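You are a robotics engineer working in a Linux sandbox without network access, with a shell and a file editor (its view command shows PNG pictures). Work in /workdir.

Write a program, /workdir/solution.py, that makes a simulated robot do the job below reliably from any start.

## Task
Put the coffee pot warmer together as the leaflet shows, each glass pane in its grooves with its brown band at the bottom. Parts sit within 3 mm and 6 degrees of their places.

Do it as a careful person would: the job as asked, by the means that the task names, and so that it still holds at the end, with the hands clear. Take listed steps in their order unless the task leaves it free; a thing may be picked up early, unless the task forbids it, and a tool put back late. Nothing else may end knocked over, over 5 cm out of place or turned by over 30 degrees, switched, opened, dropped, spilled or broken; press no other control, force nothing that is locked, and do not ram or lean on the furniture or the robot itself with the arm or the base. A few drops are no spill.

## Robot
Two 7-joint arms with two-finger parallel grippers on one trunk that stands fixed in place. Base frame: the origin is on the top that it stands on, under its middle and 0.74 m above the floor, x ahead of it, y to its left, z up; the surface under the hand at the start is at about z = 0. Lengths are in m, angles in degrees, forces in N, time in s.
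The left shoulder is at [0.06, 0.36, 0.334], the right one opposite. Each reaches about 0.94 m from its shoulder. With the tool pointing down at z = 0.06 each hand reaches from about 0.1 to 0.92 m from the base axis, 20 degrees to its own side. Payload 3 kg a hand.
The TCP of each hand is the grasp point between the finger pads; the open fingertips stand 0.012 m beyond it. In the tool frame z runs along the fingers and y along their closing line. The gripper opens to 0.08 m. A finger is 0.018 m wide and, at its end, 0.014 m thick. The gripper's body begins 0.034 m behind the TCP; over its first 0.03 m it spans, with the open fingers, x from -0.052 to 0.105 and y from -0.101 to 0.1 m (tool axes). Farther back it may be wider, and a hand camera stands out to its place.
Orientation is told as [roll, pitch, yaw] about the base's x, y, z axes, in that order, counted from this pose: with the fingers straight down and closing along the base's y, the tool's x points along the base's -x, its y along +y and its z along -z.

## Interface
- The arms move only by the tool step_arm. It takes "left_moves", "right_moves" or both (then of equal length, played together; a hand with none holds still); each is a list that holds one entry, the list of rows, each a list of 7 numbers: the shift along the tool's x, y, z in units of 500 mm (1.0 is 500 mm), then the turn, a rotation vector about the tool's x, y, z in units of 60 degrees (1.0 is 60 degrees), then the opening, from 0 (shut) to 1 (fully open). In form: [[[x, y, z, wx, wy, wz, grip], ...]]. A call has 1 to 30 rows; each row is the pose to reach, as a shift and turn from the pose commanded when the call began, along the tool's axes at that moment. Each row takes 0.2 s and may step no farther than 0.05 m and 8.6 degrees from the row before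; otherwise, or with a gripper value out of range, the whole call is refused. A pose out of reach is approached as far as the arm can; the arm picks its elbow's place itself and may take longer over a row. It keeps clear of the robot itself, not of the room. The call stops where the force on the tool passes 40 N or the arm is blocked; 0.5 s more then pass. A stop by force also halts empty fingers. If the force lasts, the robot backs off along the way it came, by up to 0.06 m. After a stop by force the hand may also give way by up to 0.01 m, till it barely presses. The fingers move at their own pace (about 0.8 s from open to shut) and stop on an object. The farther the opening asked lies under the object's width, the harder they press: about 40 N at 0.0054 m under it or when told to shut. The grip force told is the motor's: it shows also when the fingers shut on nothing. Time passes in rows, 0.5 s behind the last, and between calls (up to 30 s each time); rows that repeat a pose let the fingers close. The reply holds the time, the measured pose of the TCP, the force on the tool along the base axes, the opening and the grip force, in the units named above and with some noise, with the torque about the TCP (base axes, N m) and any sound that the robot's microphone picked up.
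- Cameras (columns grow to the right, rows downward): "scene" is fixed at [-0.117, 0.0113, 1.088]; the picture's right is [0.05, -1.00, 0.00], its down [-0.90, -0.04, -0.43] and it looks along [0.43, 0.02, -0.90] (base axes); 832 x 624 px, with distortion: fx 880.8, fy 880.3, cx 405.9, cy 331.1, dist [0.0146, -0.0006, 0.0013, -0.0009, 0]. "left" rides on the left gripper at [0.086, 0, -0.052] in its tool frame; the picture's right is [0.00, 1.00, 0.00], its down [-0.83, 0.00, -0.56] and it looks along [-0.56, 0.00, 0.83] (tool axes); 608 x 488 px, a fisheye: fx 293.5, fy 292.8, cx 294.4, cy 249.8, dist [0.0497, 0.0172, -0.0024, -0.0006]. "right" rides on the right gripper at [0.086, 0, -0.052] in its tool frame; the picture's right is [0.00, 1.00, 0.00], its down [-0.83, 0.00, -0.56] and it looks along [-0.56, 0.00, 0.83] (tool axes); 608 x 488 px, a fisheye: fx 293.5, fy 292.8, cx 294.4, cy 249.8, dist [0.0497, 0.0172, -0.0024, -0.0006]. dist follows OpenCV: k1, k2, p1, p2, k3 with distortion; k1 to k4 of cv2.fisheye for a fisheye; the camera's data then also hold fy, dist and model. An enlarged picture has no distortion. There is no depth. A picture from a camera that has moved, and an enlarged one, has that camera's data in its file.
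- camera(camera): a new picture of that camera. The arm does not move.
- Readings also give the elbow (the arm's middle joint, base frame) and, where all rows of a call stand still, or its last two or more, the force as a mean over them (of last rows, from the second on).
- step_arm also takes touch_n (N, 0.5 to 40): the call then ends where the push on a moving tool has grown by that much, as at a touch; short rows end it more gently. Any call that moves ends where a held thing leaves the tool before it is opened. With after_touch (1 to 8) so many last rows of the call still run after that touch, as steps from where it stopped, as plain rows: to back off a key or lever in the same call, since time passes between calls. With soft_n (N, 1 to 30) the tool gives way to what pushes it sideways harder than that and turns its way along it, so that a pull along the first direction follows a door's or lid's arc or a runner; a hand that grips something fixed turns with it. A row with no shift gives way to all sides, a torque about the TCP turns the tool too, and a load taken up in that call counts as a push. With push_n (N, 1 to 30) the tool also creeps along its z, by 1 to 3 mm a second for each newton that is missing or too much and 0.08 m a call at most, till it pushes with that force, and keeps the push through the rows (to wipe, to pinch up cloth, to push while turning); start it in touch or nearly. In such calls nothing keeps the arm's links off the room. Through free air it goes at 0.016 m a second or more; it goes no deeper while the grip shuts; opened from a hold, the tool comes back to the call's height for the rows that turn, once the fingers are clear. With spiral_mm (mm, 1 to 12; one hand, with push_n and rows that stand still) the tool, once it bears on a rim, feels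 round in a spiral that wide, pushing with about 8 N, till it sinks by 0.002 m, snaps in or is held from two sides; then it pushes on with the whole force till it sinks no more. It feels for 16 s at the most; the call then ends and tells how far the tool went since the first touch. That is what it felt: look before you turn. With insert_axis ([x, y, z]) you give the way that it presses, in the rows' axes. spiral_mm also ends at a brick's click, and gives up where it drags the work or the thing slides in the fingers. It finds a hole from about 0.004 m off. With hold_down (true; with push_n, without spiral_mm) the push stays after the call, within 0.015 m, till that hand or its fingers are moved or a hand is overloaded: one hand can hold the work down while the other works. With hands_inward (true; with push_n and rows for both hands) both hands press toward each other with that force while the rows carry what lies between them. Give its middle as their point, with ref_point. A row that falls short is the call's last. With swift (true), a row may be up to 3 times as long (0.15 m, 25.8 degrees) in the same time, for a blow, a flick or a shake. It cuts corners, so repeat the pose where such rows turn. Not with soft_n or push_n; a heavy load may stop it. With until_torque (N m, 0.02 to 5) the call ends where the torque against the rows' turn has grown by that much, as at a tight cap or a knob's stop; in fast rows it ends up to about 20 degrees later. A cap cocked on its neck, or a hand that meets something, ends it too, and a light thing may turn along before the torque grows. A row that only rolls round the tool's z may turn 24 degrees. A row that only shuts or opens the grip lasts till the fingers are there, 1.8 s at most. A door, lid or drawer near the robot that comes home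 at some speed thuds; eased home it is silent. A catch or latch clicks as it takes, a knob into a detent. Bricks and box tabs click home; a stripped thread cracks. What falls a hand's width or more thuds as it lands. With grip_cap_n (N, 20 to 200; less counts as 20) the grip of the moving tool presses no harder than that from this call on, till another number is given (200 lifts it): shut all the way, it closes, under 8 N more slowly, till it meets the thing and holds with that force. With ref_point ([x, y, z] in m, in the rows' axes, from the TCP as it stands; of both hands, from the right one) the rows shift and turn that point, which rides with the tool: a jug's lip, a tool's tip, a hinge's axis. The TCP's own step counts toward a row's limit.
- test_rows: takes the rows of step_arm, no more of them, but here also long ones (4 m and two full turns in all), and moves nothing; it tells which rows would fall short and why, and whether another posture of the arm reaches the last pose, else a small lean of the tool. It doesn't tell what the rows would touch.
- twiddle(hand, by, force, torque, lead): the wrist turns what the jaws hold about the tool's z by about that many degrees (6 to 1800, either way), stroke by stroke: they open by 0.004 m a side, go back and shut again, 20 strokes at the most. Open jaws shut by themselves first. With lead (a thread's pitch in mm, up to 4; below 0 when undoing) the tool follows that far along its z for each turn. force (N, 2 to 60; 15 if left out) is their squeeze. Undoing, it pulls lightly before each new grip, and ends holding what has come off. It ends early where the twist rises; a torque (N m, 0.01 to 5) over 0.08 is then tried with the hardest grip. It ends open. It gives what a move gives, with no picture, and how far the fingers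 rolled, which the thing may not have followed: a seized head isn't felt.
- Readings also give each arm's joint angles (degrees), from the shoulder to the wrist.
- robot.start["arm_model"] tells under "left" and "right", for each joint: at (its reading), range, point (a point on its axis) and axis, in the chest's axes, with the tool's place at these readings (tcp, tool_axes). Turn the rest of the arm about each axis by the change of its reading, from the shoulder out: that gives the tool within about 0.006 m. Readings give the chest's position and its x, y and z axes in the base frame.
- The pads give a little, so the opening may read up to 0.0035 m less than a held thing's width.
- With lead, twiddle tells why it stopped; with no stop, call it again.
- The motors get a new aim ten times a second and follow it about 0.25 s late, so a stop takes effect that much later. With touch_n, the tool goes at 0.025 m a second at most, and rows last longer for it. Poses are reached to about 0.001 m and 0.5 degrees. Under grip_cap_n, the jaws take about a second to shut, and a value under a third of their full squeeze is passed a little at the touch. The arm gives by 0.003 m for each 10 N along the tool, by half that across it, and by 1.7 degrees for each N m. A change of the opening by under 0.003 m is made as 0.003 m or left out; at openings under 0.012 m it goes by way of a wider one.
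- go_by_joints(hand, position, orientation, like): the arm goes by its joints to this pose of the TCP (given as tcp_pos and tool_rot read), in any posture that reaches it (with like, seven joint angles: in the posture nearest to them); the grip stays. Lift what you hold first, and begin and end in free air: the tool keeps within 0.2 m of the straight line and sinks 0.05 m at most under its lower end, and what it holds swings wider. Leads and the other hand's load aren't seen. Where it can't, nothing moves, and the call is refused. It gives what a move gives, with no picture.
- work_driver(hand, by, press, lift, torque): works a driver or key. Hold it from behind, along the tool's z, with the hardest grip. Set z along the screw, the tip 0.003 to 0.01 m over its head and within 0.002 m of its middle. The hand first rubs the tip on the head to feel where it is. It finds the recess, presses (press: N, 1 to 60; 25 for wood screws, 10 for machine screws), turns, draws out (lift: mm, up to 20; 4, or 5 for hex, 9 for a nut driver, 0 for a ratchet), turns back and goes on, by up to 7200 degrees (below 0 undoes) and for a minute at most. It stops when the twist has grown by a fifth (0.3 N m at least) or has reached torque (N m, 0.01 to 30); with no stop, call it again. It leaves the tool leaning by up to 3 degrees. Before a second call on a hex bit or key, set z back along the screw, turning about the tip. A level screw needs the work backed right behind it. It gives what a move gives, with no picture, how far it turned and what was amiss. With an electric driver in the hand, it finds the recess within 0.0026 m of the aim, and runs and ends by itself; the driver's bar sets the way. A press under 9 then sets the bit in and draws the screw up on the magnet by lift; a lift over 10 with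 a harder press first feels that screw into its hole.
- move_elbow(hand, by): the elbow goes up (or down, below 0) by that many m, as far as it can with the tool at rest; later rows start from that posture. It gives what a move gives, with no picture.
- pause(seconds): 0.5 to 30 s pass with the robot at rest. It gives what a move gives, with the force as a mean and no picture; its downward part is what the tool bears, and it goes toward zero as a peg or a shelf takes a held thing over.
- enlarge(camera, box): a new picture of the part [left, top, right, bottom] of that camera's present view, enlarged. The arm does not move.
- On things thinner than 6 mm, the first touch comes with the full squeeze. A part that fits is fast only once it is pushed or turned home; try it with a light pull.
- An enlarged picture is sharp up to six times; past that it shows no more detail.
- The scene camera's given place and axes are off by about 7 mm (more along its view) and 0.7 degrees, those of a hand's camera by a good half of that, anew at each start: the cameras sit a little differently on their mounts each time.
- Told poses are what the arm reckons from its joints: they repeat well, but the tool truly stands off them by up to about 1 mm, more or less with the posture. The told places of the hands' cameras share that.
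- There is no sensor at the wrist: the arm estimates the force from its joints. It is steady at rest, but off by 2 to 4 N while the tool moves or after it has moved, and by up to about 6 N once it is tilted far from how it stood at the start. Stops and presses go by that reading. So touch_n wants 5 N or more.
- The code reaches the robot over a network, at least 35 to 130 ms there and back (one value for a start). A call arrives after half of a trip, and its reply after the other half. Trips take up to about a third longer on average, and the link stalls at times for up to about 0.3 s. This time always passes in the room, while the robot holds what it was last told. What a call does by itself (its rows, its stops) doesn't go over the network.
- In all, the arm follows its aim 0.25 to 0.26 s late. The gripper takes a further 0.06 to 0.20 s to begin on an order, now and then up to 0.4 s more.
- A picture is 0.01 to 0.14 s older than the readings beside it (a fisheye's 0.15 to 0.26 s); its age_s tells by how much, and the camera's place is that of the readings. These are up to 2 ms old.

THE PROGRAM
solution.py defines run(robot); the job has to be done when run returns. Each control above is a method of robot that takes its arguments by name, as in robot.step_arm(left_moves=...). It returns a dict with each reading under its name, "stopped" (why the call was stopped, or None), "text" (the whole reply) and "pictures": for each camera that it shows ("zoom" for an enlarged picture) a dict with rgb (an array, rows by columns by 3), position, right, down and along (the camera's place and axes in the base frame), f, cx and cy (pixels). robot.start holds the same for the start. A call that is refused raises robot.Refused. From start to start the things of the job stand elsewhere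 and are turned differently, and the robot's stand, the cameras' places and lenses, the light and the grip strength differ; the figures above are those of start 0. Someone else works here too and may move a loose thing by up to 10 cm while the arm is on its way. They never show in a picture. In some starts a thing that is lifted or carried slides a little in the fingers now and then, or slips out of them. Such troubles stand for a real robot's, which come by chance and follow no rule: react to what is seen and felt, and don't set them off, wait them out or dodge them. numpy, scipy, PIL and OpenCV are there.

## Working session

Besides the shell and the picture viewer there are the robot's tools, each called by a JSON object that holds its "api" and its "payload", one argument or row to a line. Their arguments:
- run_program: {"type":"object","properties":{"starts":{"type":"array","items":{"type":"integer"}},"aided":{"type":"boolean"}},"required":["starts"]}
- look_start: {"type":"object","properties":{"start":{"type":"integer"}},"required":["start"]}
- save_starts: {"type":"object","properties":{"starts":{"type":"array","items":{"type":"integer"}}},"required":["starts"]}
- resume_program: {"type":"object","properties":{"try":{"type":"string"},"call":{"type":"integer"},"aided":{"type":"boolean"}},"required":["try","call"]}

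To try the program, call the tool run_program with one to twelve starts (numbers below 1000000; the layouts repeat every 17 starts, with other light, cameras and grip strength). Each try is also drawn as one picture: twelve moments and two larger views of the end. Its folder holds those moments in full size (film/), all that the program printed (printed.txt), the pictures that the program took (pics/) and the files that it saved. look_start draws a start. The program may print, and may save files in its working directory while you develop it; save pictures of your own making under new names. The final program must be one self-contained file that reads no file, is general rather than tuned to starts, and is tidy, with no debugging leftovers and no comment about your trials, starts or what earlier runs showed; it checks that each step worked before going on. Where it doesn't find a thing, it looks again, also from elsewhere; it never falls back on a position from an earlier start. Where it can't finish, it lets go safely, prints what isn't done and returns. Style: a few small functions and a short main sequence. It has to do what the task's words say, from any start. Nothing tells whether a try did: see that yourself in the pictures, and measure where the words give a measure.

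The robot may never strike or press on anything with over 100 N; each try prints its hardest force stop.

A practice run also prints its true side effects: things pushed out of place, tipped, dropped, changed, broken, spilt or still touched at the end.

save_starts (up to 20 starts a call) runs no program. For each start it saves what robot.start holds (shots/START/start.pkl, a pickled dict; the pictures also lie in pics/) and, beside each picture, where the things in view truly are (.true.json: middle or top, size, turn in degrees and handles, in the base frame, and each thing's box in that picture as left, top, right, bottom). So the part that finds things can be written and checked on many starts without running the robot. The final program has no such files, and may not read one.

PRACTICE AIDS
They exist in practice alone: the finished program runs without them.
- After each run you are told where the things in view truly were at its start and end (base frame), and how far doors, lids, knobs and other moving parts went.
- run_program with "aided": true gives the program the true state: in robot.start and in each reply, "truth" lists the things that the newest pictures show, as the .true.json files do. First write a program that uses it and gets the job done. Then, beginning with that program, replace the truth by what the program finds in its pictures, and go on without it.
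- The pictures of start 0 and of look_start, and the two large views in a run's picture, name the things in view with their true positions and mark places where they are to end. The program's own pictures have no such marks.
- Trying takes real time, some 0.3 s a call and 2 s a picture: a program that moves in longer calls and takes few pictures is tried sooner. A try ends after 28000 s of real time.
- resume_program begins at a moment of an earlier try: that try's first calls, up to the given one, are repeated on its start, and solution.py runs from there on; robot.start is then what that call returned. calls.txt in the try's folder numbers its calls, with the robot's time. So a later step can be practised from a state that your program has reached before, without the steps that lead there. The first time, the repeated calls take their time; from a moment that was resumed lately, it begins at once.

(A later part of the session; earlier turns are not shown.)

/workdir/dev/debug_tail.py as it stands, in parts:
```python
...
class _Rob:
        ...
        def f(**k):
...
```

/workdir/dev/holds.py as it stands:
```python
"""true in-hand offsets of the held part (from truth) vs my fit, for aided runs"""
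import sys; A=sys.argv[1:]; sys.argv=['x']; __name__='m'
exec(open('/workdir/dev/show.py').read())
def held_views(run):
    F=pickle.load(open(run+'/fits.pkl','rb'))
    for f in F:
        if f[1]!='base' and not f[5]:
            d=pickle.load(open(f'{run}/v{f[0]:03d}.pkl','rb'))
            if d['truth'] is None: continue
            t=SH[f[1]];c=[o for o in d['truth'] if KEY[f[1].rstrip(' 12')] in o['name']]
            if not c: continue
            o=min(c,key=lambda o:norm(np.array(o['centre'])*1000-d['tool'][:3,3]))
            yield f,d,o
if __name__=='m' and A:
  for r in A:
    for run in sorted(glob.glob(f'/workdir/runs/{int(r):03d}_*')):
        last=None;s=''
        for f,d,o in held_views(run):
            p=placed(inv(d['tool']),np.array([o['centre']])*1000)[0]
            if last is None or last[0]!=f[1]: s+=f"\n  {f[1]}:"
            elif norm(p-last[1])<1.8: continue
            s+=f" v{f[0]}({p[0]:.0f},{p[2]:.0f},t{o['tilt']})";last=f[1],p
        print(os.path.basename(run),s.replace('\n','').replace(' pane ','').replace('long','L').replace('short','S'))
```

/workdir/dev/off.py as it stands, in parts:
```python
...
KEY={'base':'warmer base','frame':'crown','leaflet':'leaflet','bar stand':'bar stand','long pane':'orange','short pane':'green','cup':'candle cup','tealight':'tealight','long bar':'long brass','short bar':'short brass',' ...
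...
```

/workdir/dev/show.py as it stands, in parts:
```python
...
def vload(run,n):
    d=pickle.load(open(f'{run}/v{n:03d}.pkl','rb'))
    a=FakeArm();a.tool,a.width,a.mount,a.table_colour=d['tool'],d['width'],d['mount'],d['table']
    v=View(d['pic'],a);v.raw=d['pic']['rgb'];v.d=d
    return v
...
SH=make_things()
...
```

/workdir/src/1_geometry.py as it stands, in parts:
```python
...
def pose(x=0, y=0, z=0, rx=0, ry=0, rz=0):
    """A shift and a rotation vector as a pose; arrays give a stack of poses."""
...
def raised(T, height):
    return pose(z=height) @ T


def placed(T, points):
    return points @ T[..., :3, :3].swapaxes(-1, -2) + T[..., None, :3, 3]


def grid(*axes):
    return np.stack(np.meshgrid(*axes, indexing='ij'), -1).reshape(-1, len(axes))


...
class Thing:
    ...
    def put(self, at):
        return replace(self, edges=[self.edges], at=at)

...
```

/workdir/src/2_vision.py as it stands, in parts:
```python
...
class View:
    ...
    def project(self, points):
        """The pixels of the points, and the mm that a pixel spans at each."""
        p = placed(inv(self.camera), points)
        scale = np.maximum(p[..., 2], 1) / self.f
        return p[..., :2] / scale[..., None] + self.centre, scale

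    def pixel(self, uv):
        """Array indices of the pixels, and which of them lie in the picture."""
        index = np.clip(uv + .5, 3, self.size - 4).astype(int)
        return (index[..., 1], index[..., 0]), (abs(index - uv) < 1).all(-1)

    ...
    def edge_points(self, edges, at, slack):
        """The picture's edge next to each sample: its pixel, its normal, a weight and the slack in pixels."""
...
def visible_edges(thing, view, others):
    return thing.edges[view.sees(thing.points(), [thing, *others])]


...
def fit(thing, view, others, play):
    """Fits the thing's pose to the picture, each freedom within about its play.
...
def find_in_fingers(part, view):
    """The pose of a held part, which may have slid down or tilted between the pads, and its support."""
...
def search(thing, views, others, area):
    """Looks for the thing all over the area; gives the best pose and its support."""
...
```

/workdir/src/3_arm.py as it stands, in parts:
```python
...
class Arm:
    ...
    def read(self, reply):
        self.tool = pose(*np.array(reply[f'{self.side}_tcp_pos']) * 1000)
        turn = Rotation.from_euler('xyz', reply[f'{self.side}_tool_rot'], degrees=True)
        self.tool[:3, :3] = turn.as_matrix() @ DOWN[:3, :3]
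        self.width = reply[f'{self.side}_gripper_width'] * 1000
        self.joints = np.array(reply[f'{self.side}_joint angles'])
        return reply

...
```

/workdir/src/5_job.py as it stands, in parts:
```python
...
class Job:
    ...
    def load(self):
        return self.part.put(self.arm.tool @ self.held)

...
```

View /workdir/tmp/show.png

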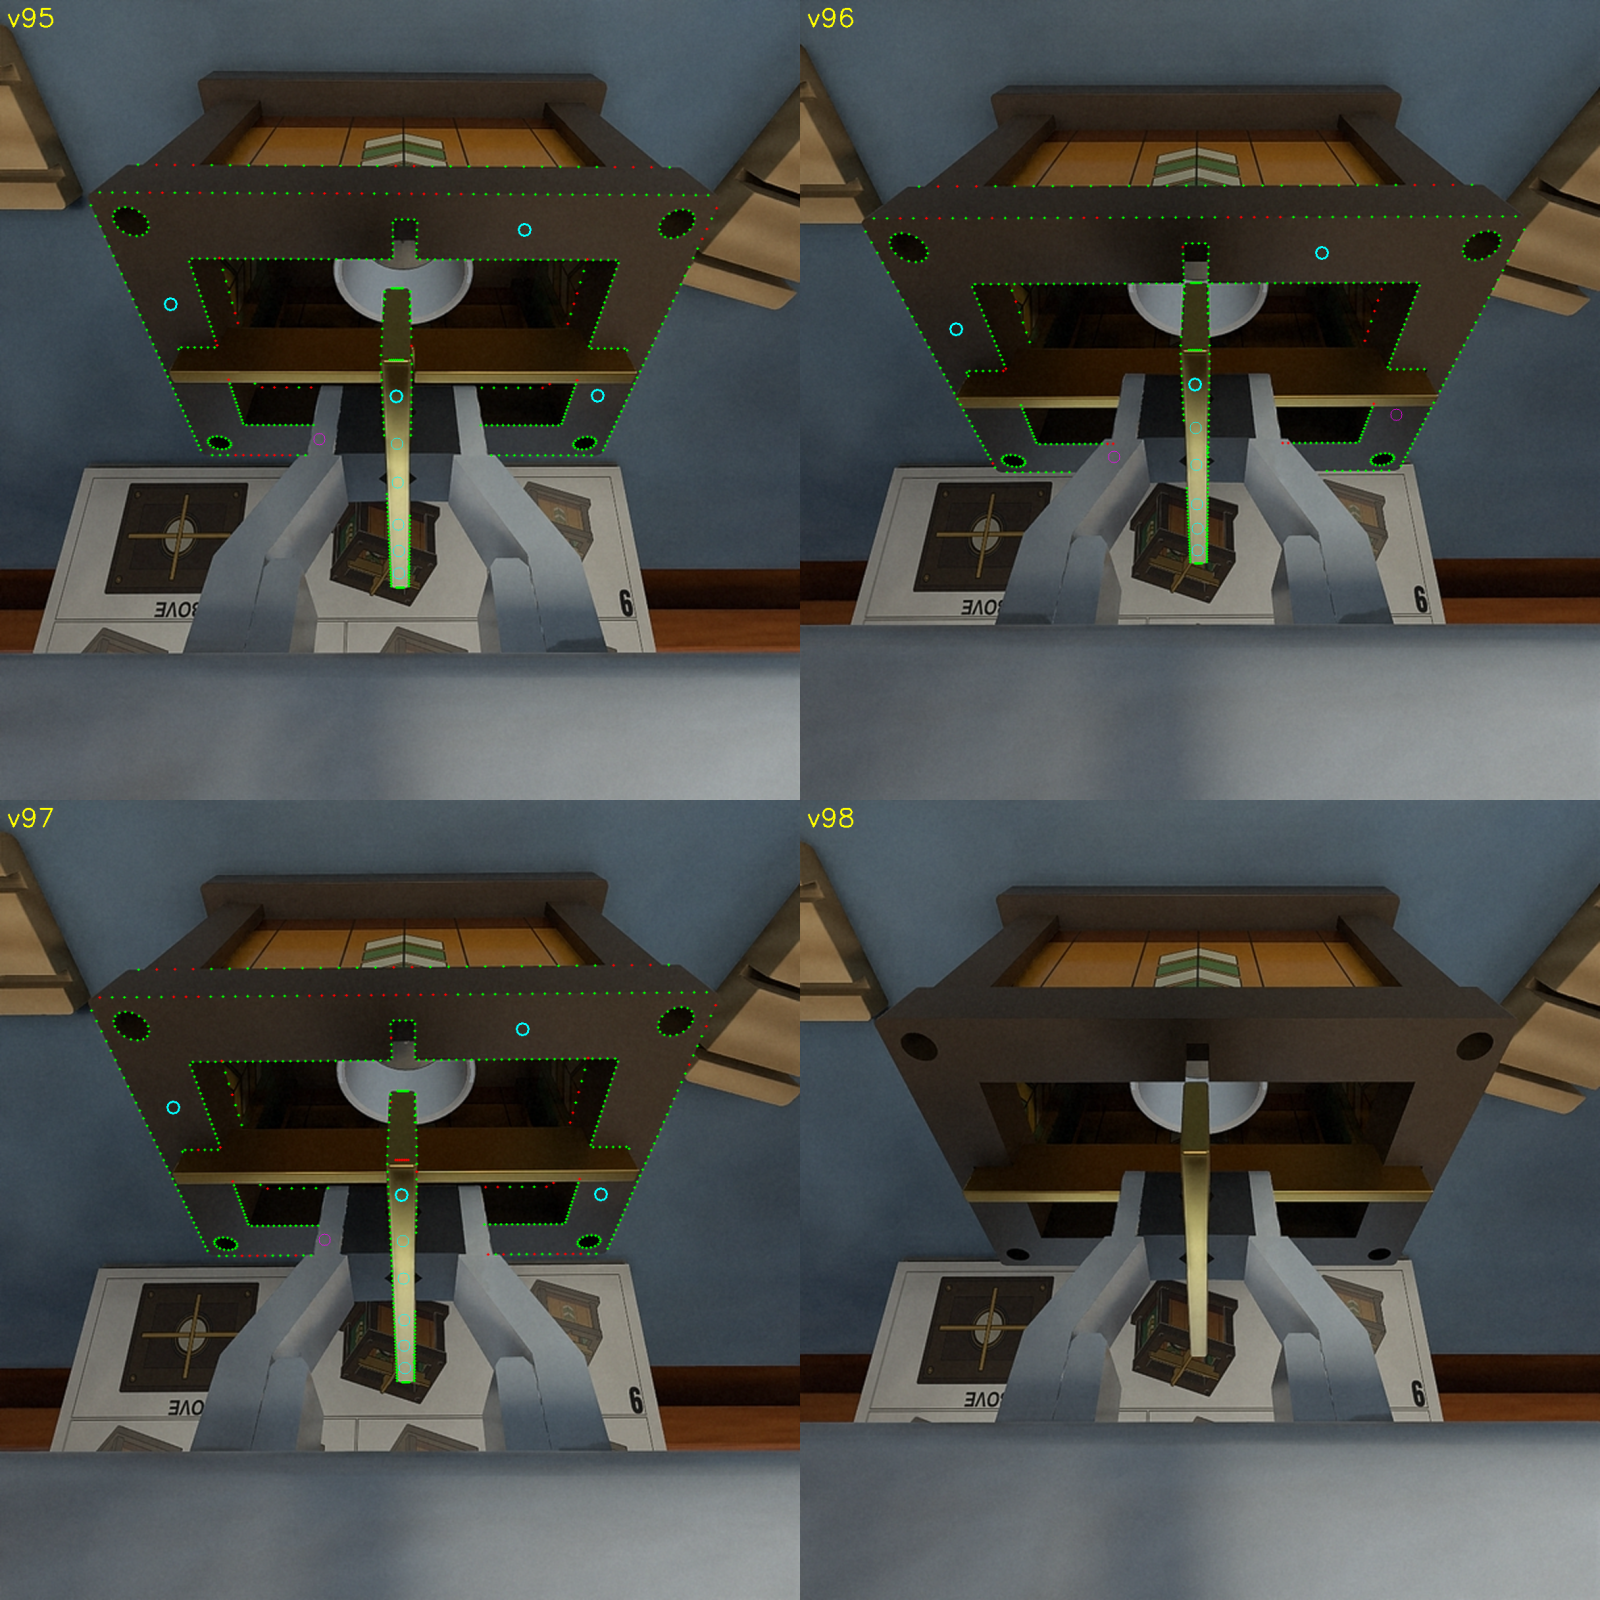

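```bash
cd /workdir; export OMP_NUM_THREADS=1; grep -n "TOOK long pane 2" runs/015_start43/log.txt | cut -c1-170;  awk '/TOOK long pane 2/{f=1} f' runs/015_start43/log.txt | grep -v "settle base\|move True" | cut -c1-150 | head -50
```

```text
245:[712s c433] TOOK long pane 2 ('left', np.float64(5.0), np.float64(0.0), array([ 0.,  0., 63.,  0., -0.,  0.]))
319:[910s c562] TOOK long pane 2 ('left', np.float64(5.1), np.float64(180.0), array([ 0.,  0., 63.,  0., -0.,  0.]))
379:[1073s c661] TOOK long pane 2 ('left', np.float64(5.1), np.float64(180.0), array([ 0.,  0., 63.,  0., -0.,  0.]))
[712s c433] TOOK long pane 2 ('left', np.float64(5.0), np.float64(0.0), array([ 0.,  0., 63.,  0., -0.,  0.]))
[716s c436]   v76 find_in_fingers long pane 2 0.70 d[-1.31 -0.8   0.83 -0.19 -0.01  0.2 ] err[0.  1.4 0.1] tilt0
[720s c440]   v77 find_in_fingers long pane 2 0.70 d[ 1.2   0.43 -2.71  0.19  0.01  0.02] err[ 0.1  0.3 -2.1] tilt1
[720s c440] NOTE hold long pane 2 v77 [ 1.2  -2.71  0.01] err[ 0.1  0.3 -2.1] tilt1
[720s c440] NOTE retry long pane 2
[724s c443]   v78 find_in_fingers long pane 2 0.68 d[ 0.41 -0.04  0.2   0.03  0.    0.04] err[-0.2  0.3  0.2] tilt0
[729s c447]   v79 find_in_fingers long pane 2 0.71 d[ 0.51  0.27 -2.86  0.22  0.   -0.  ] err[-0.5 -0.4 -1.9] tilt1
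[729s c447] NOTE hold long pane 2 v79 [ 0.51 -2.86  0.  ] err[-0.5 -0.4 -1.9] tilt1
[729s c447] NOTE retry long pane 2
[733s c450]   v80 find_in_fingers long pane 2 0.69 d[-0.29 -0.1   0.17 -0.02  0.    0.07] err[-0.2  0.9  0.9] tilt0
[737s c454]   v81 find_in_fingers long pane 2 0.71 d[ 1.38  0.6  -3.09  0.24  0.01 -0.07] err[-0.3 -0.1 -2. ] tilt1
[737s c454] NOTE hold long pane 2 v81 [ 1.38 -3.09  0.01] err[-0.3 -0.1 -2. ] tilt1
[737s c454] NOTE retry long pane 2
[741s c457]   v82 find_in_fingers long pane 2 0.66 d[ 0.1   0.17  0.66 -0.08  0.   -0.05] err[0.1 0.9 0.8] tilt1
[746s c461]   v83 find_in_fingers long pane 2 0.74 d[ 0.95  0.27 -4.12  0.41  0.01 -0.08] err[ 0.   0.3 -2.2] tilt1
[746s c461] NOTE hold long pane 2 v83 [ 0.95 -4.12  0.01] err[ 0.   0.3 -2.2] tilt1
[746s c461] NOTE retry long pane 2
[750s c464]   v84 find_in_fingers long pane 2 0.66 d[-0.04  0.06 -0.04  0.11  0.   -0.03] err[-0.2  1.2  1.3] tilt1
[754s c468]   v85 find_in_fingers long pane 2 0.73 d[ 1.32 -0.07 -3.66  0.21  0.01 -0.03] err[ 0.1 -0.1 -2.8] tilt0
[754s c468] NOTE hold long pane 2 v85 [ 1.32 -3.66  0.01] err[ 0.1 -0.1 -2.8] tilt0
[754s c468] NOTE retry long pane 2
[758s c471]   v86 find_in_fingers long pane 2 0.70 d[-0.32  0.01 -0.84 -0.03 -0.   -0.03] err[-0.1  1.2  0.6] tilt0
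[763s c475]   v87 find_in_fingers long pane 2 0.77 d[ 1.47  0.05 -5.58  0.26  0.    0.06] err[ 0.3  0.3 -1.9] tilt1
[763s c475] NOTE hold long pane 2 v87 [ 1.47 -5.58  0.  ] err[ 0.3  0.3 -1.9] tilt1
[763s c475] NOTE retry long pane 2
[767s c478]   v88 find_in_fingers long pane 2 0.63 d[ 0.41 -0.01 -0.69 -0.02 -1.   -0.03] err[0.2 1.7 3. ] tilt0
[771s c482]   v89 find_in_fingers long pane 2 0.68 d[-3.94 -0.18 -2.24  0.05  3.    0.11] err[-0.4  3.2  0.9] tilt1
[771s c482] NOTE hold long pane 2 v89 [-3.94 -2.24  3.  ] err[-0.4  3.2  0.9] tilt1
[771s c482] NOTE retry long pane 2
[775s c485]   v90 find_in_fingers long pane 2 0.65 d[ 0.21 -0.06 -0.44 -0.02  0.01  0.06] err[-0.1  1.3  2.9] tilt1
[779s c489]   v91 find_in_fingers long pane 2 0.78 d[-1.72 -0.4  -2.92  0.06  2.   -0.02] err[-0.1  2.2 -0.7] tilt1
[779s c489] NOTE hold long pane 2 v91 [-1.72 -2.92  2.  ] err[-0.1  2.2 -0.7] tilt1
[779s c489] NOTE retry long pane 2
[783s c492]   v92 find_in_fingers long pane 2 0.63 d[-0.02  0.14 -0.17  0.03  0.01  0.01] err[-0.8  0.7  2.1] tilt1
[788s c496]   v93 find_in_fingers long pane 2 0.67 d[ 2.31  0.37 -5.67  0.22 -0.    0.01] err[ 0.2 -0.6 -3.5] tilt1
[788s c496] NOTE hold long pane 2 v93 [ 2.31 -5.67 -0.  ] err[ 0.2 -0.6 -3.5] tilt1
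[788s c496] NOTE retry long pane 2
[792s c499]   v94 find_in_fingers long pane 2 0.63 d[-0.18 -0.5   0.25 -0.09  0.01 -0.05] err[-0.2  1.4  2.4] tilt1
[796s c503]   v95 find_in_fingers long pane 2 0.67 d[  2.58   0.32 -11.35   0.21   0.     0.04] err[ 0.1 -1.3 -3.6] tilt1
[796s c503] NOTE hold long pane 2 v95 [  2.58 -11.35   0.  ] err[ 0.1 -1.3 -3.6] tilt1
[796s c503] NOTE retry long pane 2
[800s c506]   v96 find_in_fingers long pane 2 0.48 d[-0.85  0.12 -0.26  0.02 -1.   -0.17] err[0.  2.6 8.1] tilt1
[804s c510]   v97 find_in_fingers long pane 2 0.78 d[ 1.06 -0.15 -9.88 -0.13  2.    0.18] err[ 0.2  0.6 -2.2] tilt2
[804s c510] NOTE hold long pane 2 v97 [ 1.06 -9.88  2.  ] err[ 0.2  0.6 -2.2] tilt2
[804s c510] TROUBLE the long pane 2 does not go into its place
[809s c513]   v98 find_in_fingers long pane 2 0.74 d[ 1.73  0.45 -9.94 -0.14  2.    0.17] err[-0.5 -0.1 -1.7] tilt2
[809s c513] NOTE hold long pane 2 v98 [ 1.73 -9.94  2.  ] err[-0.5 -0.1 -1.7] tilt2
[817s c517] grip left 17 -> 17.4 F0.1 at[350.3  17.9  78.7]
[820s c520] elbow [-73.5 -10.  125.9 147.1  17.6  27.8 -89. ]
[856s c547]   search base 0.69 at[ 266.36 -129.84    0.38   90.13] err[ 1.3  0.2 -4.6] tilt0
```

```bash
cd /workdir; export OMP_NUM_THREADS=1; python dev/show.py 15:43 76 77 96 97
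```

```text
(no output)
```

View /workdir/tmp/show.png

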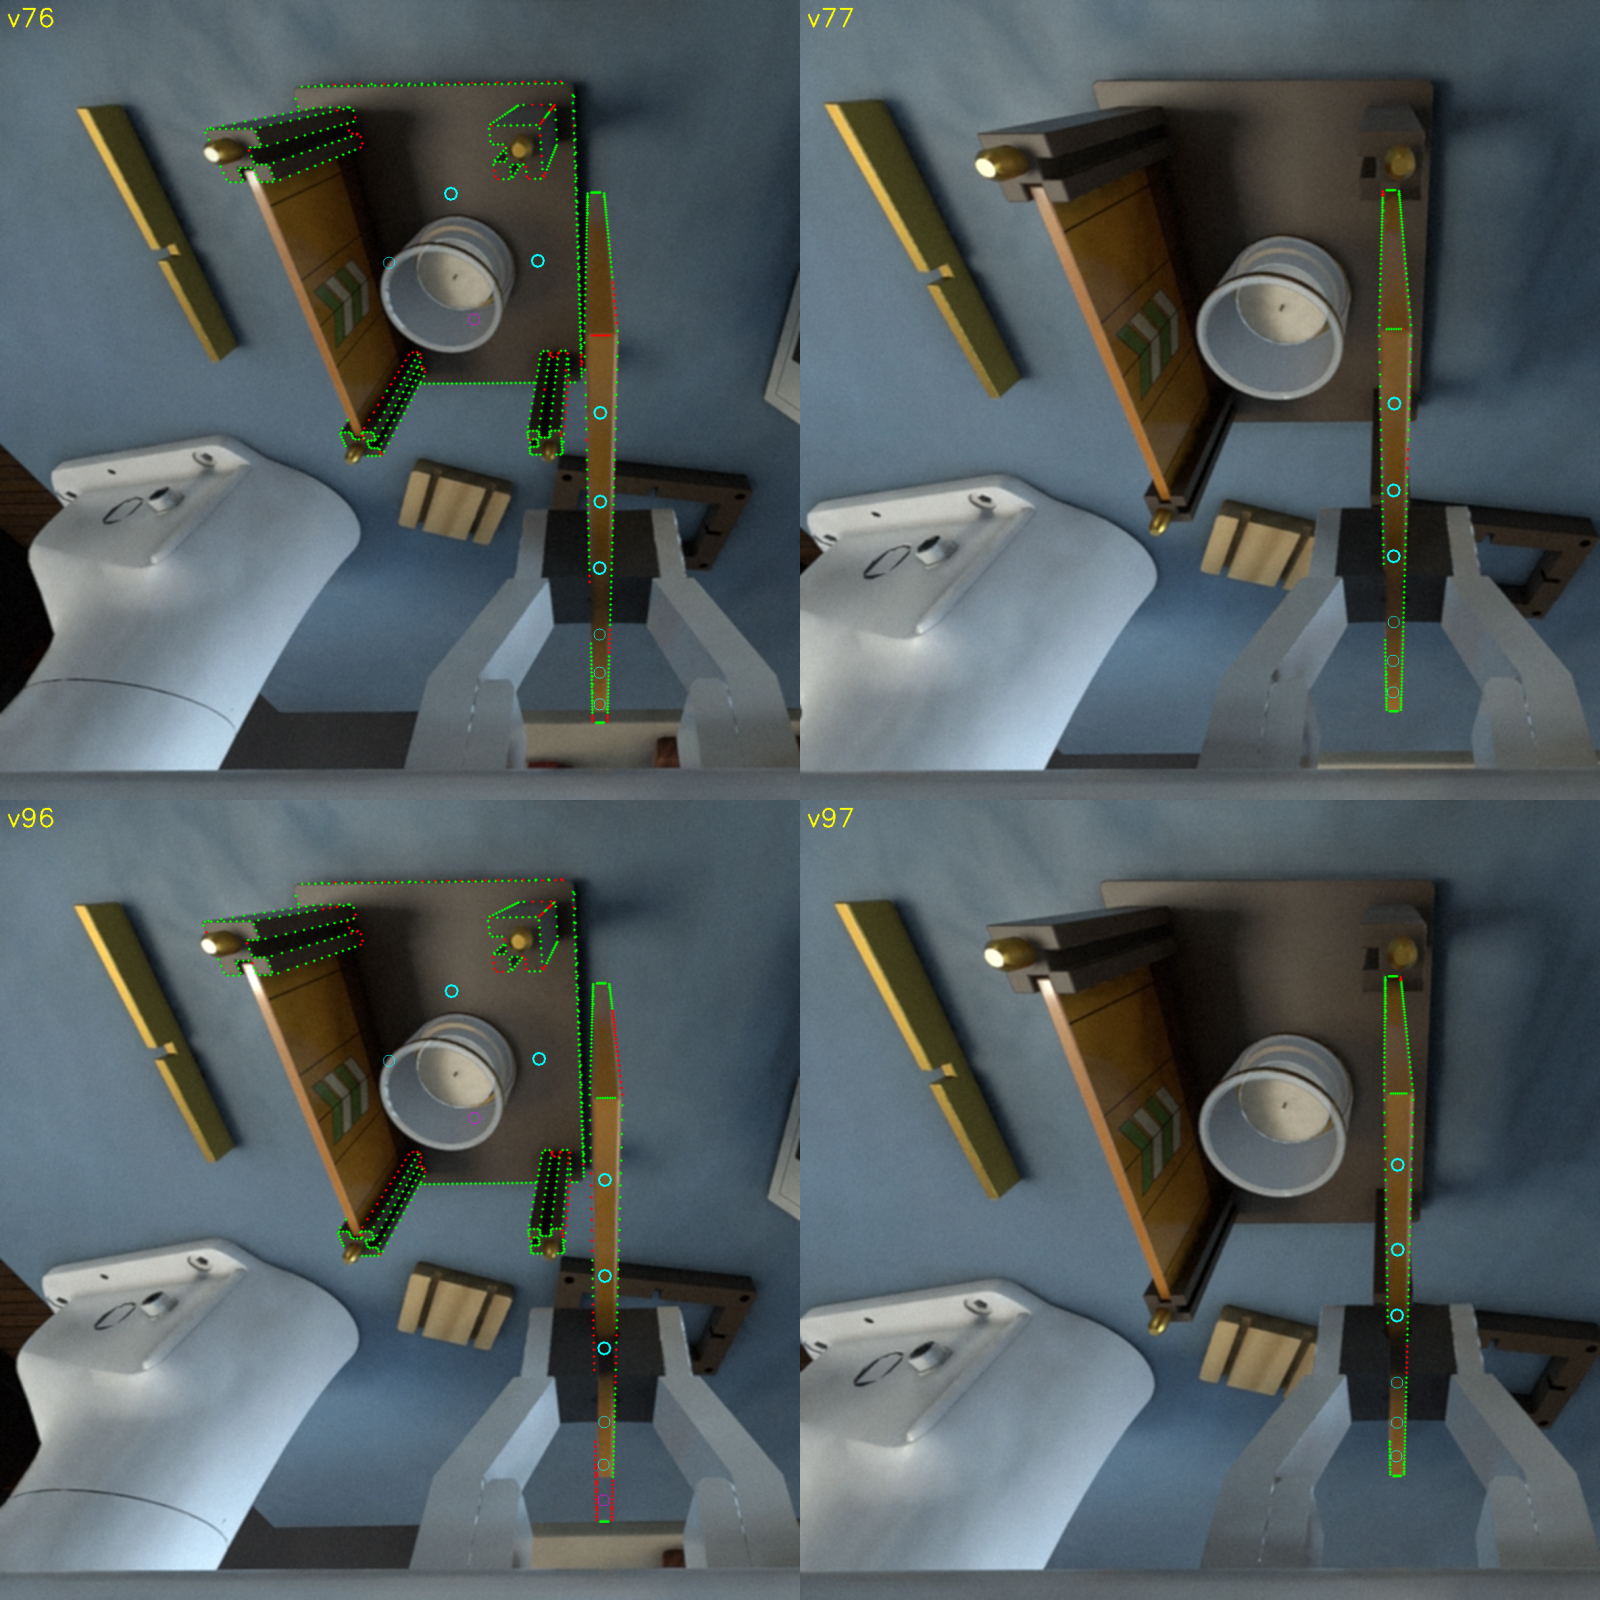

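```bash
cd /workdir; cat dev/t_hold.py | head -60; ls runs/013_start0/*.pkl | wc -l; python - <<'E'
import pickle
d=pickle.load(open('/workdir/runs/015_start43/v076.pkl','rb'));print([t for t in d['truth'] if 'orange' in t['name']])
E
```

```text
import sys; B=sys.argv[1:]; sys.argv=['x']
exec(open('/workdir/dev/holds.py').read())
def measure(part,view,tool,sil):
    """prototype"""
    cross = replace(part, edges=[part.edges[abs(part.edges[:, 4]) > .5]])
    edges = visible_edges(cross, view, [])
    x, drop, ry = grid(np.arange(-5, 5.1, .5), np.arange(-4, 20, .5), np.arange(-8, 8.1, 1)).T
    poses = raised(tool @ pose(x, ry=ry) @ inv(tool) @ part.at, -drop)
    e=edges
    slope=(cv2.Sobel(view.image, cv2.CV_32F, 0, 1, scale=.25)**2).sum(2)
    steps=cv2.blur(maximum_filter1d(slope/(slope+100),5,axis=0),(3,3))
    hits=steps[view.pixel(view.project(placed(poses,e[:,:3]))[0])[0]].sum(1)
    score=hits-.4*abs(x)-.7*abs(drop)**.5-1.5*abs(ry)**.5
    k=score.argmax()
    rz=.001 if part.tubes else .3
    at,s1=fit(cross.put(poses[k]),view,[],(1,.3,1,.01,.01,.01))
    at,s2=fit(part.put(at),view,[],(.001,1,.001,.3,.001,rz))
    return at,s1,s2,(x[k],drop[k],ry[k])
N=0
for r in B[1:]:
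    run=rdir(r);seen=set();last=None
    for f,d,o in held_views(run):
        if f[0] in seen or B[0] not in f[1]: continue
        seen.add(f[0]);v=vload(run,f[0]);v.arm.mount=f[6];tool=d['tool']
        if last is None or last[0]!=f[1] or f[0]>max(seen-{f[0]},default=0)+2: last=(f[1],inv(tool)@f[2])
        part=SH[f[1]].put(tool@last[1]);t0=time.time()
        at,s1,s2,k=measure(part,v,tool,0)
        mid=placed(at,np.array([[0,0,part.edges[:,2].max()/2]]))[0]
        N+=1
        if abs(mid[2]-o['centre'][2]*1000)>1.3 or k[2] or s1<.35 or s2<.5: print(r,f[1],f'v{f[0]} {s1:.2f} {s2:.2f}',np.array(k),twist(inv(part.at)@at)[:3],f'{time.time()-t0:.1f}s ez',(mid-np.array(o['centre'])*1000).round(1)[2],o['tilt'],'h%.0f'%at[2,3])
print(N)
73
[{'name': 'long orange glass pane', 'centre': [0.22, -0.13, 0.048], 'size': [0.122, 0.004, 0.068], 'yaw': -90.0, 'tilt': 0, 'foot_top_z': [0.014, 0.082]}, {'name': 'long orange glass pane', 'centre': [0.335, -0.129, 0.161], 'size': [0.122, 0.004, 0.068], 'yaw': -90.0, 'tilt': 0, 'foot_top_z': [0.126, 0.195]}]
```

```bash
cd /workdir; export OMP_NUM_THREADS=1; cat dev/holds.py | head -20; cat > dev/mk_holds.py <<'E'
import sys,re; sys.argv=['x']
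exec(open('/workdir/dev/show.py').read().split("if __name__")[0])
out=[]
for run in sorted(glob.glob('/workdir/runs/01[3-9]_*')+glob.glob('/workdir/runs/0[2-9]*')):
    if not os.path.exists(run+'/fits.pkl'): continue
    F=pickle.load(open(run+'/fits.pkl','rb'));L=open(run+'/log.txt').read().split('\n');name=None
    for l in L:
        m=re.search(r'TOOK (.*?) \(',l)
        if m: name,nom,seen=m[1],None,set();continue
        if name and ' grip ' in l: name=None
        m=name and re.search(r' v(\d+) \w+ '+name+' ',l)
        if m and int(m[1]) not in seen:
            n=int(m[1]);seen.add(n);d=pickle.load(open(f'{run}/v{n:03d}.pkl','rb'));f=[f for f in F if f[0]==n and f[1]==name][0]
            if nom is None: nom=inv(d['tool'])@f[2]
            c=[o for o in d['truth'] or [] if KEY[name.rstrip(' 12')] in o['name']]
            if not c: continue
            o=min(c,key=lambda o:norm(np.array(o['centre'])*1000-d['tool'][:3,3]))
            mate=[g for g in F if g[0]==n and g[1] in('base','frame') and g[1]!=name and g[4]>.42];me=np.zeros(3)
            if mate:
                g=mate[-1];t=[o for o in d['truth'] if KEY[g[1]] in o['name']]
                if t: me[:2]=g[3][:2,3]-np.array(t[0]['centre'][:2])*1000;me[2]=g[3][2,3]-t[0]['foot_top_z'][0]*1000
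            out.append(dict(run=run,n=n,name=name,nom=nom,mount=f[6],o=o,me=me,k=len(seen)))
pickle.dump(out,open('/workdir/tmp/holds.pkl','wb'))
import collections;print(collections.Counter(o['name'] for o in out))
E
python dev/mk_holds.py
```

```text
"""true in-hand offsets of the held part (from truth) vs my fit, for aided runs"""
import sys; A=sys.argv[1:]; sys.argv=['x']; __name__='m'
exec(open('/workdir/dev/show.py').read())
def held_views(run):
    F=pickle.load(open(run+'/fits.pkl','rb'))
    for f in F:
        if f[1]!='base' and not f[5]:
            d=pickle.load(open(f'{run}/v{f[0]:03d}.pkl','rb'))
            if d['truth'] is None: continue
            t=SH[f[1]];c=[o for o in d['truth'] if KEY[f[1].rstrip(' 12')] in o['name']]
            if not c: continue
            o=min(c,key=lambda o:norm(np.array(o['centre'])*1000-d['tool'][:3,3]))
            yield f,d,o
if __name__=='m' and A:
  for r in A:
    for run in sorted(glob.glob(f'/workdir/runs/{int(r):03d}_*')):
        last=None;s=''
        for f,d,o in held_views(run):
            p=placed(inv(d['tool']),np.array([o['centre']])*1000)[0]
            if last is None or last[0]!=f[1]: s+=f"\n  {f[1]}:"
Counter({'tealight': 679, 'long pane 1': 86, 'long pane 2': 77, 'short bar': 62, 'short pane 2': 56, 'cup': 44, 'chimney': 34, 'short pane 1': 20, 'long bar': 16, 'frame': 14})
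```

```bash
cd /workdir; export OMP_NUM_THREADS=1; cat > dev/t_hold.py <<'E'
import sys; B=sys.argv[1:]; sys.argv=['x']
exec(open('/workdir/dev/show.py').read().split("if __name__")[0])
def steps_at(self, points, axis):
    slope = (cv2.Sobel(self.image, cv2.CV_32F, axis, 1 - axis, scale=.25) ** 2).sum(2)
    steps = cv2.blur(maximum_filter1d(slope / (slope + 100), 5 + 4 * axis, axis=axis), (3, 3))
    return steps[self.pixel(self.project(points)[0])[0]]
def fit2(thing, view, others, play, pivot, x0):
    x = np.array(x0,float)
    at=lambda x: thing.at @ pose(*pivot) @ pose(*x.T) @ pose(*-pivot)
    for slack in (1, .7, .5, .35, .25, .15, .15):
        trials = at(x + np.eye(7, 6, -1) * .01)
        edges = visible_edges(thing.put(trials[0]), view, others)
        if len(edges) < 12:
            return thing.at, 0
        found, normal, weight, spread = view.edge_points(edges, trials[0], slack)
        miss = ((found - view.project(placed(trials, edges[:, :3]))[0]) * normal).sum(-1) * weight ** .5 / spread
        slopes = np.r_[(miss[0] - miss[1:]).T / .01, np.eye(6) / play]
        x += np.linalg.lstsq(slopes, np.r_[miss[0], -x / play], rcond=None)[0]
    return at(x), weight.sum() / (len(weight) + 10)
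def measure(part,view,P):
    tool=view.hand.at;edges=visible_edges(part,view,[]);cross=abs(edges[:,4])>.5
    near=~cross&(norm(edges[:,None,:3]-edges[cross,:3],axis=2).min(1)<12)
    shift, drop, tilt = grid(np.arange(-3, 3.1, .5), np.arange(-4, 22, .5), np.arange(-10, 11)).T
    poses = raised(tool @ pose(shift, ry=tilt) @ inv(tool) @ part.at, -drop)
    score = steps_at(view,placed(poses, edges[cross, :3]),0).sum(1)+P['side']*steps_at(view,placed(poses, edges[near, :3]),1).sum(1)
    score -= P['sh'] * abs(shift) + .7 * abs(drop) ** .5 + P['ti'] * abs(tilt) ** .5
    k=score.argmax()
    across = replace(part, edges=[part.edges[abs(part.edges[:, 4]) > .5]])
    pivot=(inv(part.at)@tool)[:3,3]
    start=raised(tool @ pose(ry=tilt[k]) @ inv(tool) @ part.at, -drop[k])
    at,_=fit2(across.put(start),view,[],(P['px'],.3,2,.01,.01 if part.tubes else P['pt'],.01),pivot,[shift[k]*(tool[:3,0]@part.at[:3,0]),0,0,0,0,0])
    return *fit(part.put(at), view, [], (.01, 1, .01, .3, .01, .01 if part.tubes else .3)),(shift[k],drop[k],tilt[k])
H=[h for h in pickle.load(open('/workdir/tmp/holds.pkl','rb')) if B[0] in h['name'] and (h['name']!='tealight' or h['k']<3)]
V={'old':None,'a':dict(side=.5,sh=1.2,ti=1,px=.3,pt=2),'b':dict(side=.5,sh=1.2,ti=1,px=.1,pt=2),'c':dict(side=.5,sh=1.2,ti=1,px=1,pt=.01)}
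res={k:[] for k in V}
for h in H:
    v=vload(h['run'],h['n']);v.arm.mount=h['mount'];part=SH[h['name']].put(v.hand.at@h['nom']);s=f"{h['run'][-11:]} {h['name']} v{h['n']} k{h['k']} T{h['o']['tilt']}"
    for key,P in V.items():
        at,sup,k=(*find_in_fingers(part,v),()) if P is None else measure(part,v,P)
        e=placed(at,np.array([[0,0,part.edges[:,2].max()/2]]))[0]-np.array(h['o']['centre'])*1000-h['me']
        tl=np.degrees(np.arccos(min(1,at[2,2])));r=(-e@v.hand.at[:3,0] if 0 else e[:2]@v.hand.at[:2,0]/norm(v.hand.at[:2,0]),e[2],tl-h['o']['tilt']);res[key].append(r)
        s+=f' | {r[0]:4.1f} {r[1]:4.1f} {r[2]:4.1f} {sup:.2f}'
    if len(B)>1: print(s,np.array(k))
for k,r in res.items(): r=np.array(r);print(k,'mean',r.mean(0),'rms',(r**2).mean(0)**.5,'med',np.median(abs(r),0),'gross',(abs(r)>(1.5,2.5,2)).sum(0),len(r))
E
python dev/t_hold.py "short bar" v
```

```text
/013_start0 short bar v68 k1 T0 | -0.4 -0.6  0.1 0.76 | -0.3 -0.5  0.1 0.76 | -0.4 -0.6  0.1 0.76 | -0.4 -0.6  0.1 0.76 [0. 0. 0.]
/013_start0 short bar v69 k2 T1 | -1.0 -0.1 -0.4 0.77 | -0.9 -0.0 -0.4 0.77 | -0.9 -0.1 -0.4 0.77 | -1.0 -0.1 -0.4 0.77 [0. 0. 0.]
/013_start0 short bar v70 k3 T1 | -0.5 -0.9 -0.3 0.74 | -0.5 -0.8 -0.4 0.74 | -0.8 -1.3  0.0 0.72 | -0.5 -0.8 -0.3 0.74 [0. 0. 0.]
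/013_start0 short bar v71 k4 T0 | -0.7 -0.8  0.2 0.77 | -0.6 -0.8  0.1 0.77 | -0.7 -0.9  0.2 0.77 | -0.7 -0.8  0.2 0.77 [0. 0. 0.]
/013_start3 short bar v84 k1 T0 | -1.1 -0.3  0.4 0.73 | -0.9  0.1  0.5 0.72 |  0.2  1.5  1.6 0.67 | -1.1 -0.3  0.4 0.73 [-1.  0.  0.]
/013_start3 short bar v85 k2 T0 | -0.9 -0.5  0.6 0.74 | -0.7 -0.2  0.8 0.74 |  0.3  1.2  2.0 0.67 | -0.9 -0.5  0.6 0.74 [-1.  0.  0.]
/013_start5 short bar v80 k1 T0 | -0.1 -0.6  0.3 0.76 |  0.0 -0.3  0.3 0.75 |  1.0  1.1  1.5 0.60 | -0.1 -0.5  0.3 0.76 [-1.  -0.5  0. ]
/013_start5 short bar v81 k2 T0 |  0.1 -0.3  0.7 0.72 |  0.0 -7.2  9.4 0.65 | -0.2 -7.5  9.7 0.64 |  2.5 -2.3  4.0 0.67 [ 1.5  0.  -4. ]
015_start35 short bar v89 k1 T0 | -1.4 -0.1  0.4 0.70 | -1.3 -0.1  0.5 0.70 | -1.7 -0.2  0.5 0.70 | -1.4 -0.2  0.4 0.68 [0. 0. 0.]
015_start35 short bar v90 k2 T0 | -0.6 -0.2  0.4 0.68 | -0.6 -0.2  0.4 0.69 | -1.1 -0.3  0.4 0.69 | -0.6 -0.2  0.4 0.68 [0. 0. 0.]
015_start38 short bar v15 k1 T0 | -1.2  0.4  0.4 0.45 | -2.6  1.8  0.4 0.40 | -2.6  1.8  0.4 0.40 | -2.6  1.8  0.4 0.40 [ 1.  -3.5  0. ]
015_start40 short bar v95 k1 T1 | -1.6 -0.9 -0.9 0.83 | -2.0 -0.9 -0.7 0.81 | -2.4 -1.1 -0.9 0.79 | -1.6 -0.9 -0.9 0.83 [0. 0. 0.]
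015_start40 short bar v96 k2 T1 | -2.1 -1.1 -0.9 0.79 | -2.0 -1.1 -0.7 0.80 | -2.4 -1.3 -0.9 0.80 | -2.1 -1.2 -0.9 0.79 [0. 0. 0.]
015_start40 short bar v97 k3 T1 | -2.8 -2.9 -0.8 0.80 | -1.6 -1.9 -0.2 0.84 | -1.7 -2.0 -0.2 0.84 | -2.8 -2.9 -0.8 0.80 [0. 0. 0.]
015_start40 short bar v98 k4 T2 | -1.7 -0.5 -1.9 0.75 | -2.0 -1.5 -1.2 0.83 | -2.0 -1.5 -1.2 0.83 | -3.3 -2.6 -1.9 0.79 [0.  0.5 0. ]
015_start40 short bar v99 k5 T1 | -2.0 -1.9 -0.8 0.79 | -1.5 -1.6 -0.5 0.82 | -1.7 -1.7 -0.6 0.82 | -2.0 -1.9 -0.8 0.79 [0. 0. 0.]
015_start40 short bar v100 k6 T1 | -2.6 -1.9 -0.6 0.83 | -2.0 -1.5 -0.4 0.85 | -2.1 -1.6 -0.4 0.85 | -2.6 -1.9 -0.6 0.83 [0. 0. 0.]
015_start40 short bar v101 k7 T1 | -2.5 -2.0 -0.9 0.80 | -1.9 -1.6 -0.5 0.82 | -2.0 -1.7 -0.6 0.82 | -2.5 -2.0 -0.9 0.80 [0. 0. 0.]
015_start40 short bar v102 k8 T1 | -2.6 -1.7 -0.6 0.82 | -2.0 -1.3 -0.7 0.83 | -2.1 -1.4 -0.7 0.84 | -2.6 -1.7 -0.6 0.82 [0. 0. 0.]
015_start40 short bar v103 k9 T1 | -3.0 -1.8 -0.8 0.83 | -2.7 -1.6 -0.7 0.84 | -2.9 -1.7 -0.7 0.84 | -3.0 -1.8 -0.8 0.83 [0. 0. 0.]
015_start40 short bar v104 k10 T1 | -2.7 -1.5 -0.8 0.85 | -2.2 -1.0 -0.4 0.83 | -2.6 -1.2 -0.5 0.82 | -2.7 -1.5 -0.8 0.85 [0. 0. 0.]
015_start40 short bar v105 k11 T1 | -2.5 -1.6 -0.9 0.83 | -2.2 -1.5 -0.8 0.84 | -2.4 -1.7 -0.8 0.84 | -2.5 -1.6 -0.9 0.83 [0. 0. 0.]
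015_start40 short bar v106 k12 T1 | -2.2 -1.7 -1.0 0.83 | -2.0 -1.6 -0.9 0.83 | -2.1 -1.7 -0.9 0.83 | -2.2 -1.7 -1.0 0.83 [0. 0. 0.]
015_start40 short bar v107 k13 T1 | -3.2 -2.2 -1.0 0.82 | -2.3 -1.6 -0.4 0.85 | -2.4 -1.7 -0.5 0.85 | -3.2 -2.2 -1.0 0.82 [0.  0.5 0. ]
015_start40 short bar v108 k14 T1 | -1.6 -0.8 -0.8 0.78 | -2.2 -1.1 -0.7 0.79 | -2.4 -1.3 -0.6 0.78 | -1.6 -0.8 -0.8 0.78 [0. 0. 0.]
015_start40 short bar v109 k15 T1 | -3.0 -2.4 -0.8 0.80 | -2.1 -1.7 -0.4 0.84 | -2.3 -1.8 -0.4 0.84 | -3.0 -2.4 -0.8 0.80 [0. 0. 0.]
015_start40 short bar v110 k16 T1 | -3.1 -2.6 -0.9 0.82 | -2.2 -2.0 -0.5 0.85 | -2.2 -2.0 -0.5 0.85 | -3.1 -2.6 -0.9 0.82 [0. 0. 0.]
015_start40 short bar v111 k17 T1 | -2.6 -2.1 -0.7 0.81 | -1.9 -1.6 -0.6 0.84 | -2.1 -1.7 -0.7 0.84 | -2.6 -2.1 -0.7 0.81 [0. 0. 0.]
015_start40 short bar v112 k18 T1 | -2.9 -1.8 -0.7 0.83 | -2.2 -1.3 -0.6 0.85 | -2.2 -1.3 -0.6 0.85 | -3.0 -1.8 -0.7 0.83 [0. 0. 0.]
015_start40 short bar v113 k19 T2 | -2.7 -2.0 -1.0 0.79 | -1.6 -1.2 -0.3 0.83 | -1.7 -1.2 -0.4 0.83 | -2.7 -2.0 -1.0 0.79 [0. 0. 1.]
015_start40 short bar v114 k20 T1 | -0.9  1.3  0.1 0.66 | -2.1 -1.2 -0.4 0.83 | -2.1 -1.2 -0.4 0.83 | -3.3 -2.0 -0.8 0.80 [0. 0. 1.]
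015_start40 short bar v115 k21 T2 | -1.0  0.8 -1.2 0.68 | -1.4 -0.9 -1.2 0.83 | -1.5 -1.0 -1.2 0.83 | -2.5 -1.7 -1.8 0.80 [0. 0. 1.]
015_start40 short bar v116 k22 T1 | -1.7 -0.5  0.3 0.71 | -1.5 -1.8 -0.5 0.84 | -1.6 -1.9 -0.6 0.84 | -2.7 -2.7 -0.7 0.81 [0. 0. 1.]
015_start40 short bar v117 k23 T1 | -0.3 -1.7  0.0 0.81 | -0.2 -1.6  0.0 0.80 |  0.1 -1.5  0.1 0.79 | -0.3 -1.7  0.0 0.81 [ 0.  -0.5  2. ]
015_start40 short bar v124 k1 T1 | -1.3 -1.0 -0.7 0.83 | -2.0 -1.4 -0.6 0.84 | -2.1 -1.5 -0.6 0.84 | -1.3 -1.0 -0.7 0.83 [0. 0. 0.]
015_start40 short bar v125 k2 T1 | -1.8 -1.1 -0.6 0.81 | -1.9 -1.2 -0.5 0.82 | -2.2 -1.4 -0.6 0.81 | -1.8 -1.1 -0.6 0.81 [0. 0. 0.]
015_start40 short bar v126 k3 T2 | -3.7 -2.8 -1.7 0.81 | -2.0 -1.4 -1.2 0.84 | -2.1 -1.5 -1.2 0.84 | -2.2 -1.5 -1.3 0.84 [0. 0. 1.]
015_start40 short bar v127 k4 T2 | -2.6 -0.9 -1.8 0.77 | -2.2 -0.7 -1.4 0.80 | -2.4 -0.9 -1.5 0.80 | -2.6 -1.0 -1.8 0.77 [0. 0. 0.]
015_start40 short bar v128 k5 T1 | -1.6 -1.8 -0.8 0.83 | -1.7 -1.9 -0.8 0.83 | -1.8 -2.0 -0.7 0.83 | -1.6 -1.8 -0.8 0.83 [0. 0. 0.]
015_start40 short bar v129 k6 T1 | -2.9 -1.1 -0.8 0.85 | -2.8 -1.1 -0.7 0.85 | -2.8 -1.1 -0.7 0.85 | -2.9 -1.1 -0.8 0.85 [0. 0. 0.]
015_start40 short bar v130 k7 T1 | -2.3 -1.7 -0.4 0.83 | -2.3 -1.8 -0.4 0.83 | -2.4 -1.9 -0.4 0.83 | -2.3 -1.7 -0.4 0.83 [0. 0. 0.]
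015_start40 short bar v131 k8 T1 | -2.5 -1.7 -0.5 0.84 | -2.5 -1.7 -0.5 0.84 | -2.5 -1.7 -0.5 0.84 | -2.5 -1.7 -0.5 0.84 [0. 0. 0.]
015_start40 short bar v132 k9 T1 | -1.7 -1.8 -0.4 0.85 | -1.7 -1.8 -0.4 0.86 | -1.7 -1.8 -0.4 0.86 | -1.7 -1.8 -0.4 0.85 [0. 0. 0.]
015_start40 short bar v133 k10 T1 | -1.8 -1.1 -0.0 0.84 | -1.9 -1.2 -0.0 0.85 | -2.0 -1.3 -0.0 0.84 | -1.8 -1.1 -0.0 0.84 [0. 0. 0.]
015_start40 short bar v134 k11 T1 | -1.4 -0.8 -0.2 0.83 | -1.8 -1.0 -0.2 0.84 | -1.9 -1.1 -0.2 0.84 | -1.4 -0.7 -0.2 0.83 [0. 0. 0.]
015_start40 short bar v135 k12 T1 | -1.0 -1.2  0.4 0.85 | -1.2 -1.4  0.5 0.85 | -1.3 -1.4  0.5 0.85 | -0.9 -1.2  0.4 0.85 [0. 0. 0.]
015_start40 short bar v136 k13 T2 | -0.4 -0.7 -0.7 0.80 | -1.4 -1.6 -0.5 0.85 | -1.6 -1.7 -0.5 0.84 | -0.1 -0.7 -0.7 0.79 [0. 0. 0.]
015_start40 short bar v137 k14 T2 | -1.1 -0.8 -0.6 0.82 | -2.1 -1.4 -0.5 0.85 | -2.1 -1.4 -0.5 0.85 | -1.1 -0.8 -0.6 0.82 [0. 0. 0.]
015_start40 short bar v138 k15 T2 | -0.8 -1.1 -0.5 0.80 | -2.1 -1.8 -0.3 0.85 | -2.2 -1.9 -0.3 0.85 | -0.8 -1.0 -0.5 0.80 [0. 0. 0.]
015_start40 short bar v139 k16 T2 | -1.3 -0.6 -0.4 0.79 | -2.2 -0.9 -0.4 0.78 | -2.6 -1.0 -0.4 0.77 | -1.5 -0.4 -0.4 0.78 [ 0.  -0.5  0. ]
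015_start40 short bar v140 k17 T2 | -0.8 -0.4 -0.4 0.80 | -1.9 -1.1 -0.2 0.85 | -2.1 -1.2 -0.2 0.85 | -0.8 -0.4 -0.4 0.80 [0. 0. 0.]
015_start40 short bar v141 k18 T2 | -1.1 -0.7 -0.4 0.81 | -1.7 -1.0 -0.3 0.81 | -2.1 -1.2 -0.3 0.80 | -1.1 -0.6 -0.4 0.81 [0. 0. 0.]
015_start40 short bar v142 k19 T2 | -0.5 -1.2 -0.3 0.79 | -1.7 -1.9 -0.1 0.84 | -1.8 -2.0 -0.1 0.84 | -0.5 -1.2 -0.3 0.79 [0. 0. 0.]
015_start40 short bar v143 k20 T2 | -1.3 -0.5 -0.3 0.80 | -2.1 -1.0 -0.3 0.79 | -2.4 -1.1 -0.3 0.79 | -1.2 -0.5 -0.3 0.80 [ 0.  -0.5  0. ]
015_start40 short bar v144 k21 T2 | -1.0 -0.6 -0.2 0.80 | -1.3 -0.8 -0.2 0.80 | -1.7 -1.0 -0.2 0.80 | -1.0 -0.6 -0.2 0.80 [ 0.  -0.5  0. ]
015_start40 short bar v145 k22 T2 | -0.4 -0.9 -0.3 0.82 | -1.6 -1.6 -0.2 0.85 | -1.7 -1.7 -0.2 0.85 | -0.4 -0.9 -0.3 0.82 [0. 0. 0.]
015_start40 short bar v146 k23 T3 | -0.8 -1.1 -0.6 0.78 | -1.0 -1.3 -0.8 0.79 | -1.0 -1.3 -0.7 0.79 | -0.8 -1.1 -0.6 0.78 [0. 0. 2.]
015_start40 short bar v153 k1 T1 | -0.9 -0.6 -0.9 0.82 | -1.1 -0.4 -0.6 0.78 | -1.5 -0.7 -0.7 0.77 | -0.9 -0.6 -0.9 0.82 [0. 0. 0.]
015_start40 short bar v154 k2 T1 | -1.5 -1.1 -0.9 0.79 | -1.3 -1.0 -0.7 0.81 | -1.8 -1.3 -0.8 0.81 | -1.5 -1.1 -0.9 0.79 [0. 0. 0.]
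015_start43 short bar v15 k1 T0 | -3.3 -1.4  0.4 0.72 | -1.8 -0.7  0.8 0.72 | -1.8 -0.7  0.8 0.72 | -1.3  0.2  0.1 0.75 [ 0. -1.  0.]
015_start44 short bar v95 k1 T0 |  0.3 -1.5  0.2 0.68 |  0.7 -2.9  3.0 0.71 |  0.7 -2.9  3.0 0.71 |  0.7 -2.9  2.9 0.71 [ 0.  0. -3.]
015_start44 short bar v96 k2 T0 |  0.4 -1.0  0.2 0.70 |  0.6 -2.1  2.2 0.71 |  0.7 -2.2  2.4 0.72 |  0.4 -1.0  0.2 0.70 [-0.5 -0.5  0. ]
old mean [-1.58 -1.11 -0.45] rms [1.86 1.36 0.72] med [1.45 1.1  0.6 ] gross [30  3  0] 62
a mean [-1.58 -1.28 -0.12] rms [1.76 1.63 1.4 ] med [1.84 1.34 0.49] gross [41  2  3] 62
b mean [-1.69 -1.31 -0.06] rms [1.91 1.74 1.49] med [2.02 1.4  0.53] gross [48  2  3] 62
c mean [-1.6  -1.25 -0.39] rms [1.95 1.5  0.96] med [1.63 1.14 0.64] gross [34  5  2] 62
```

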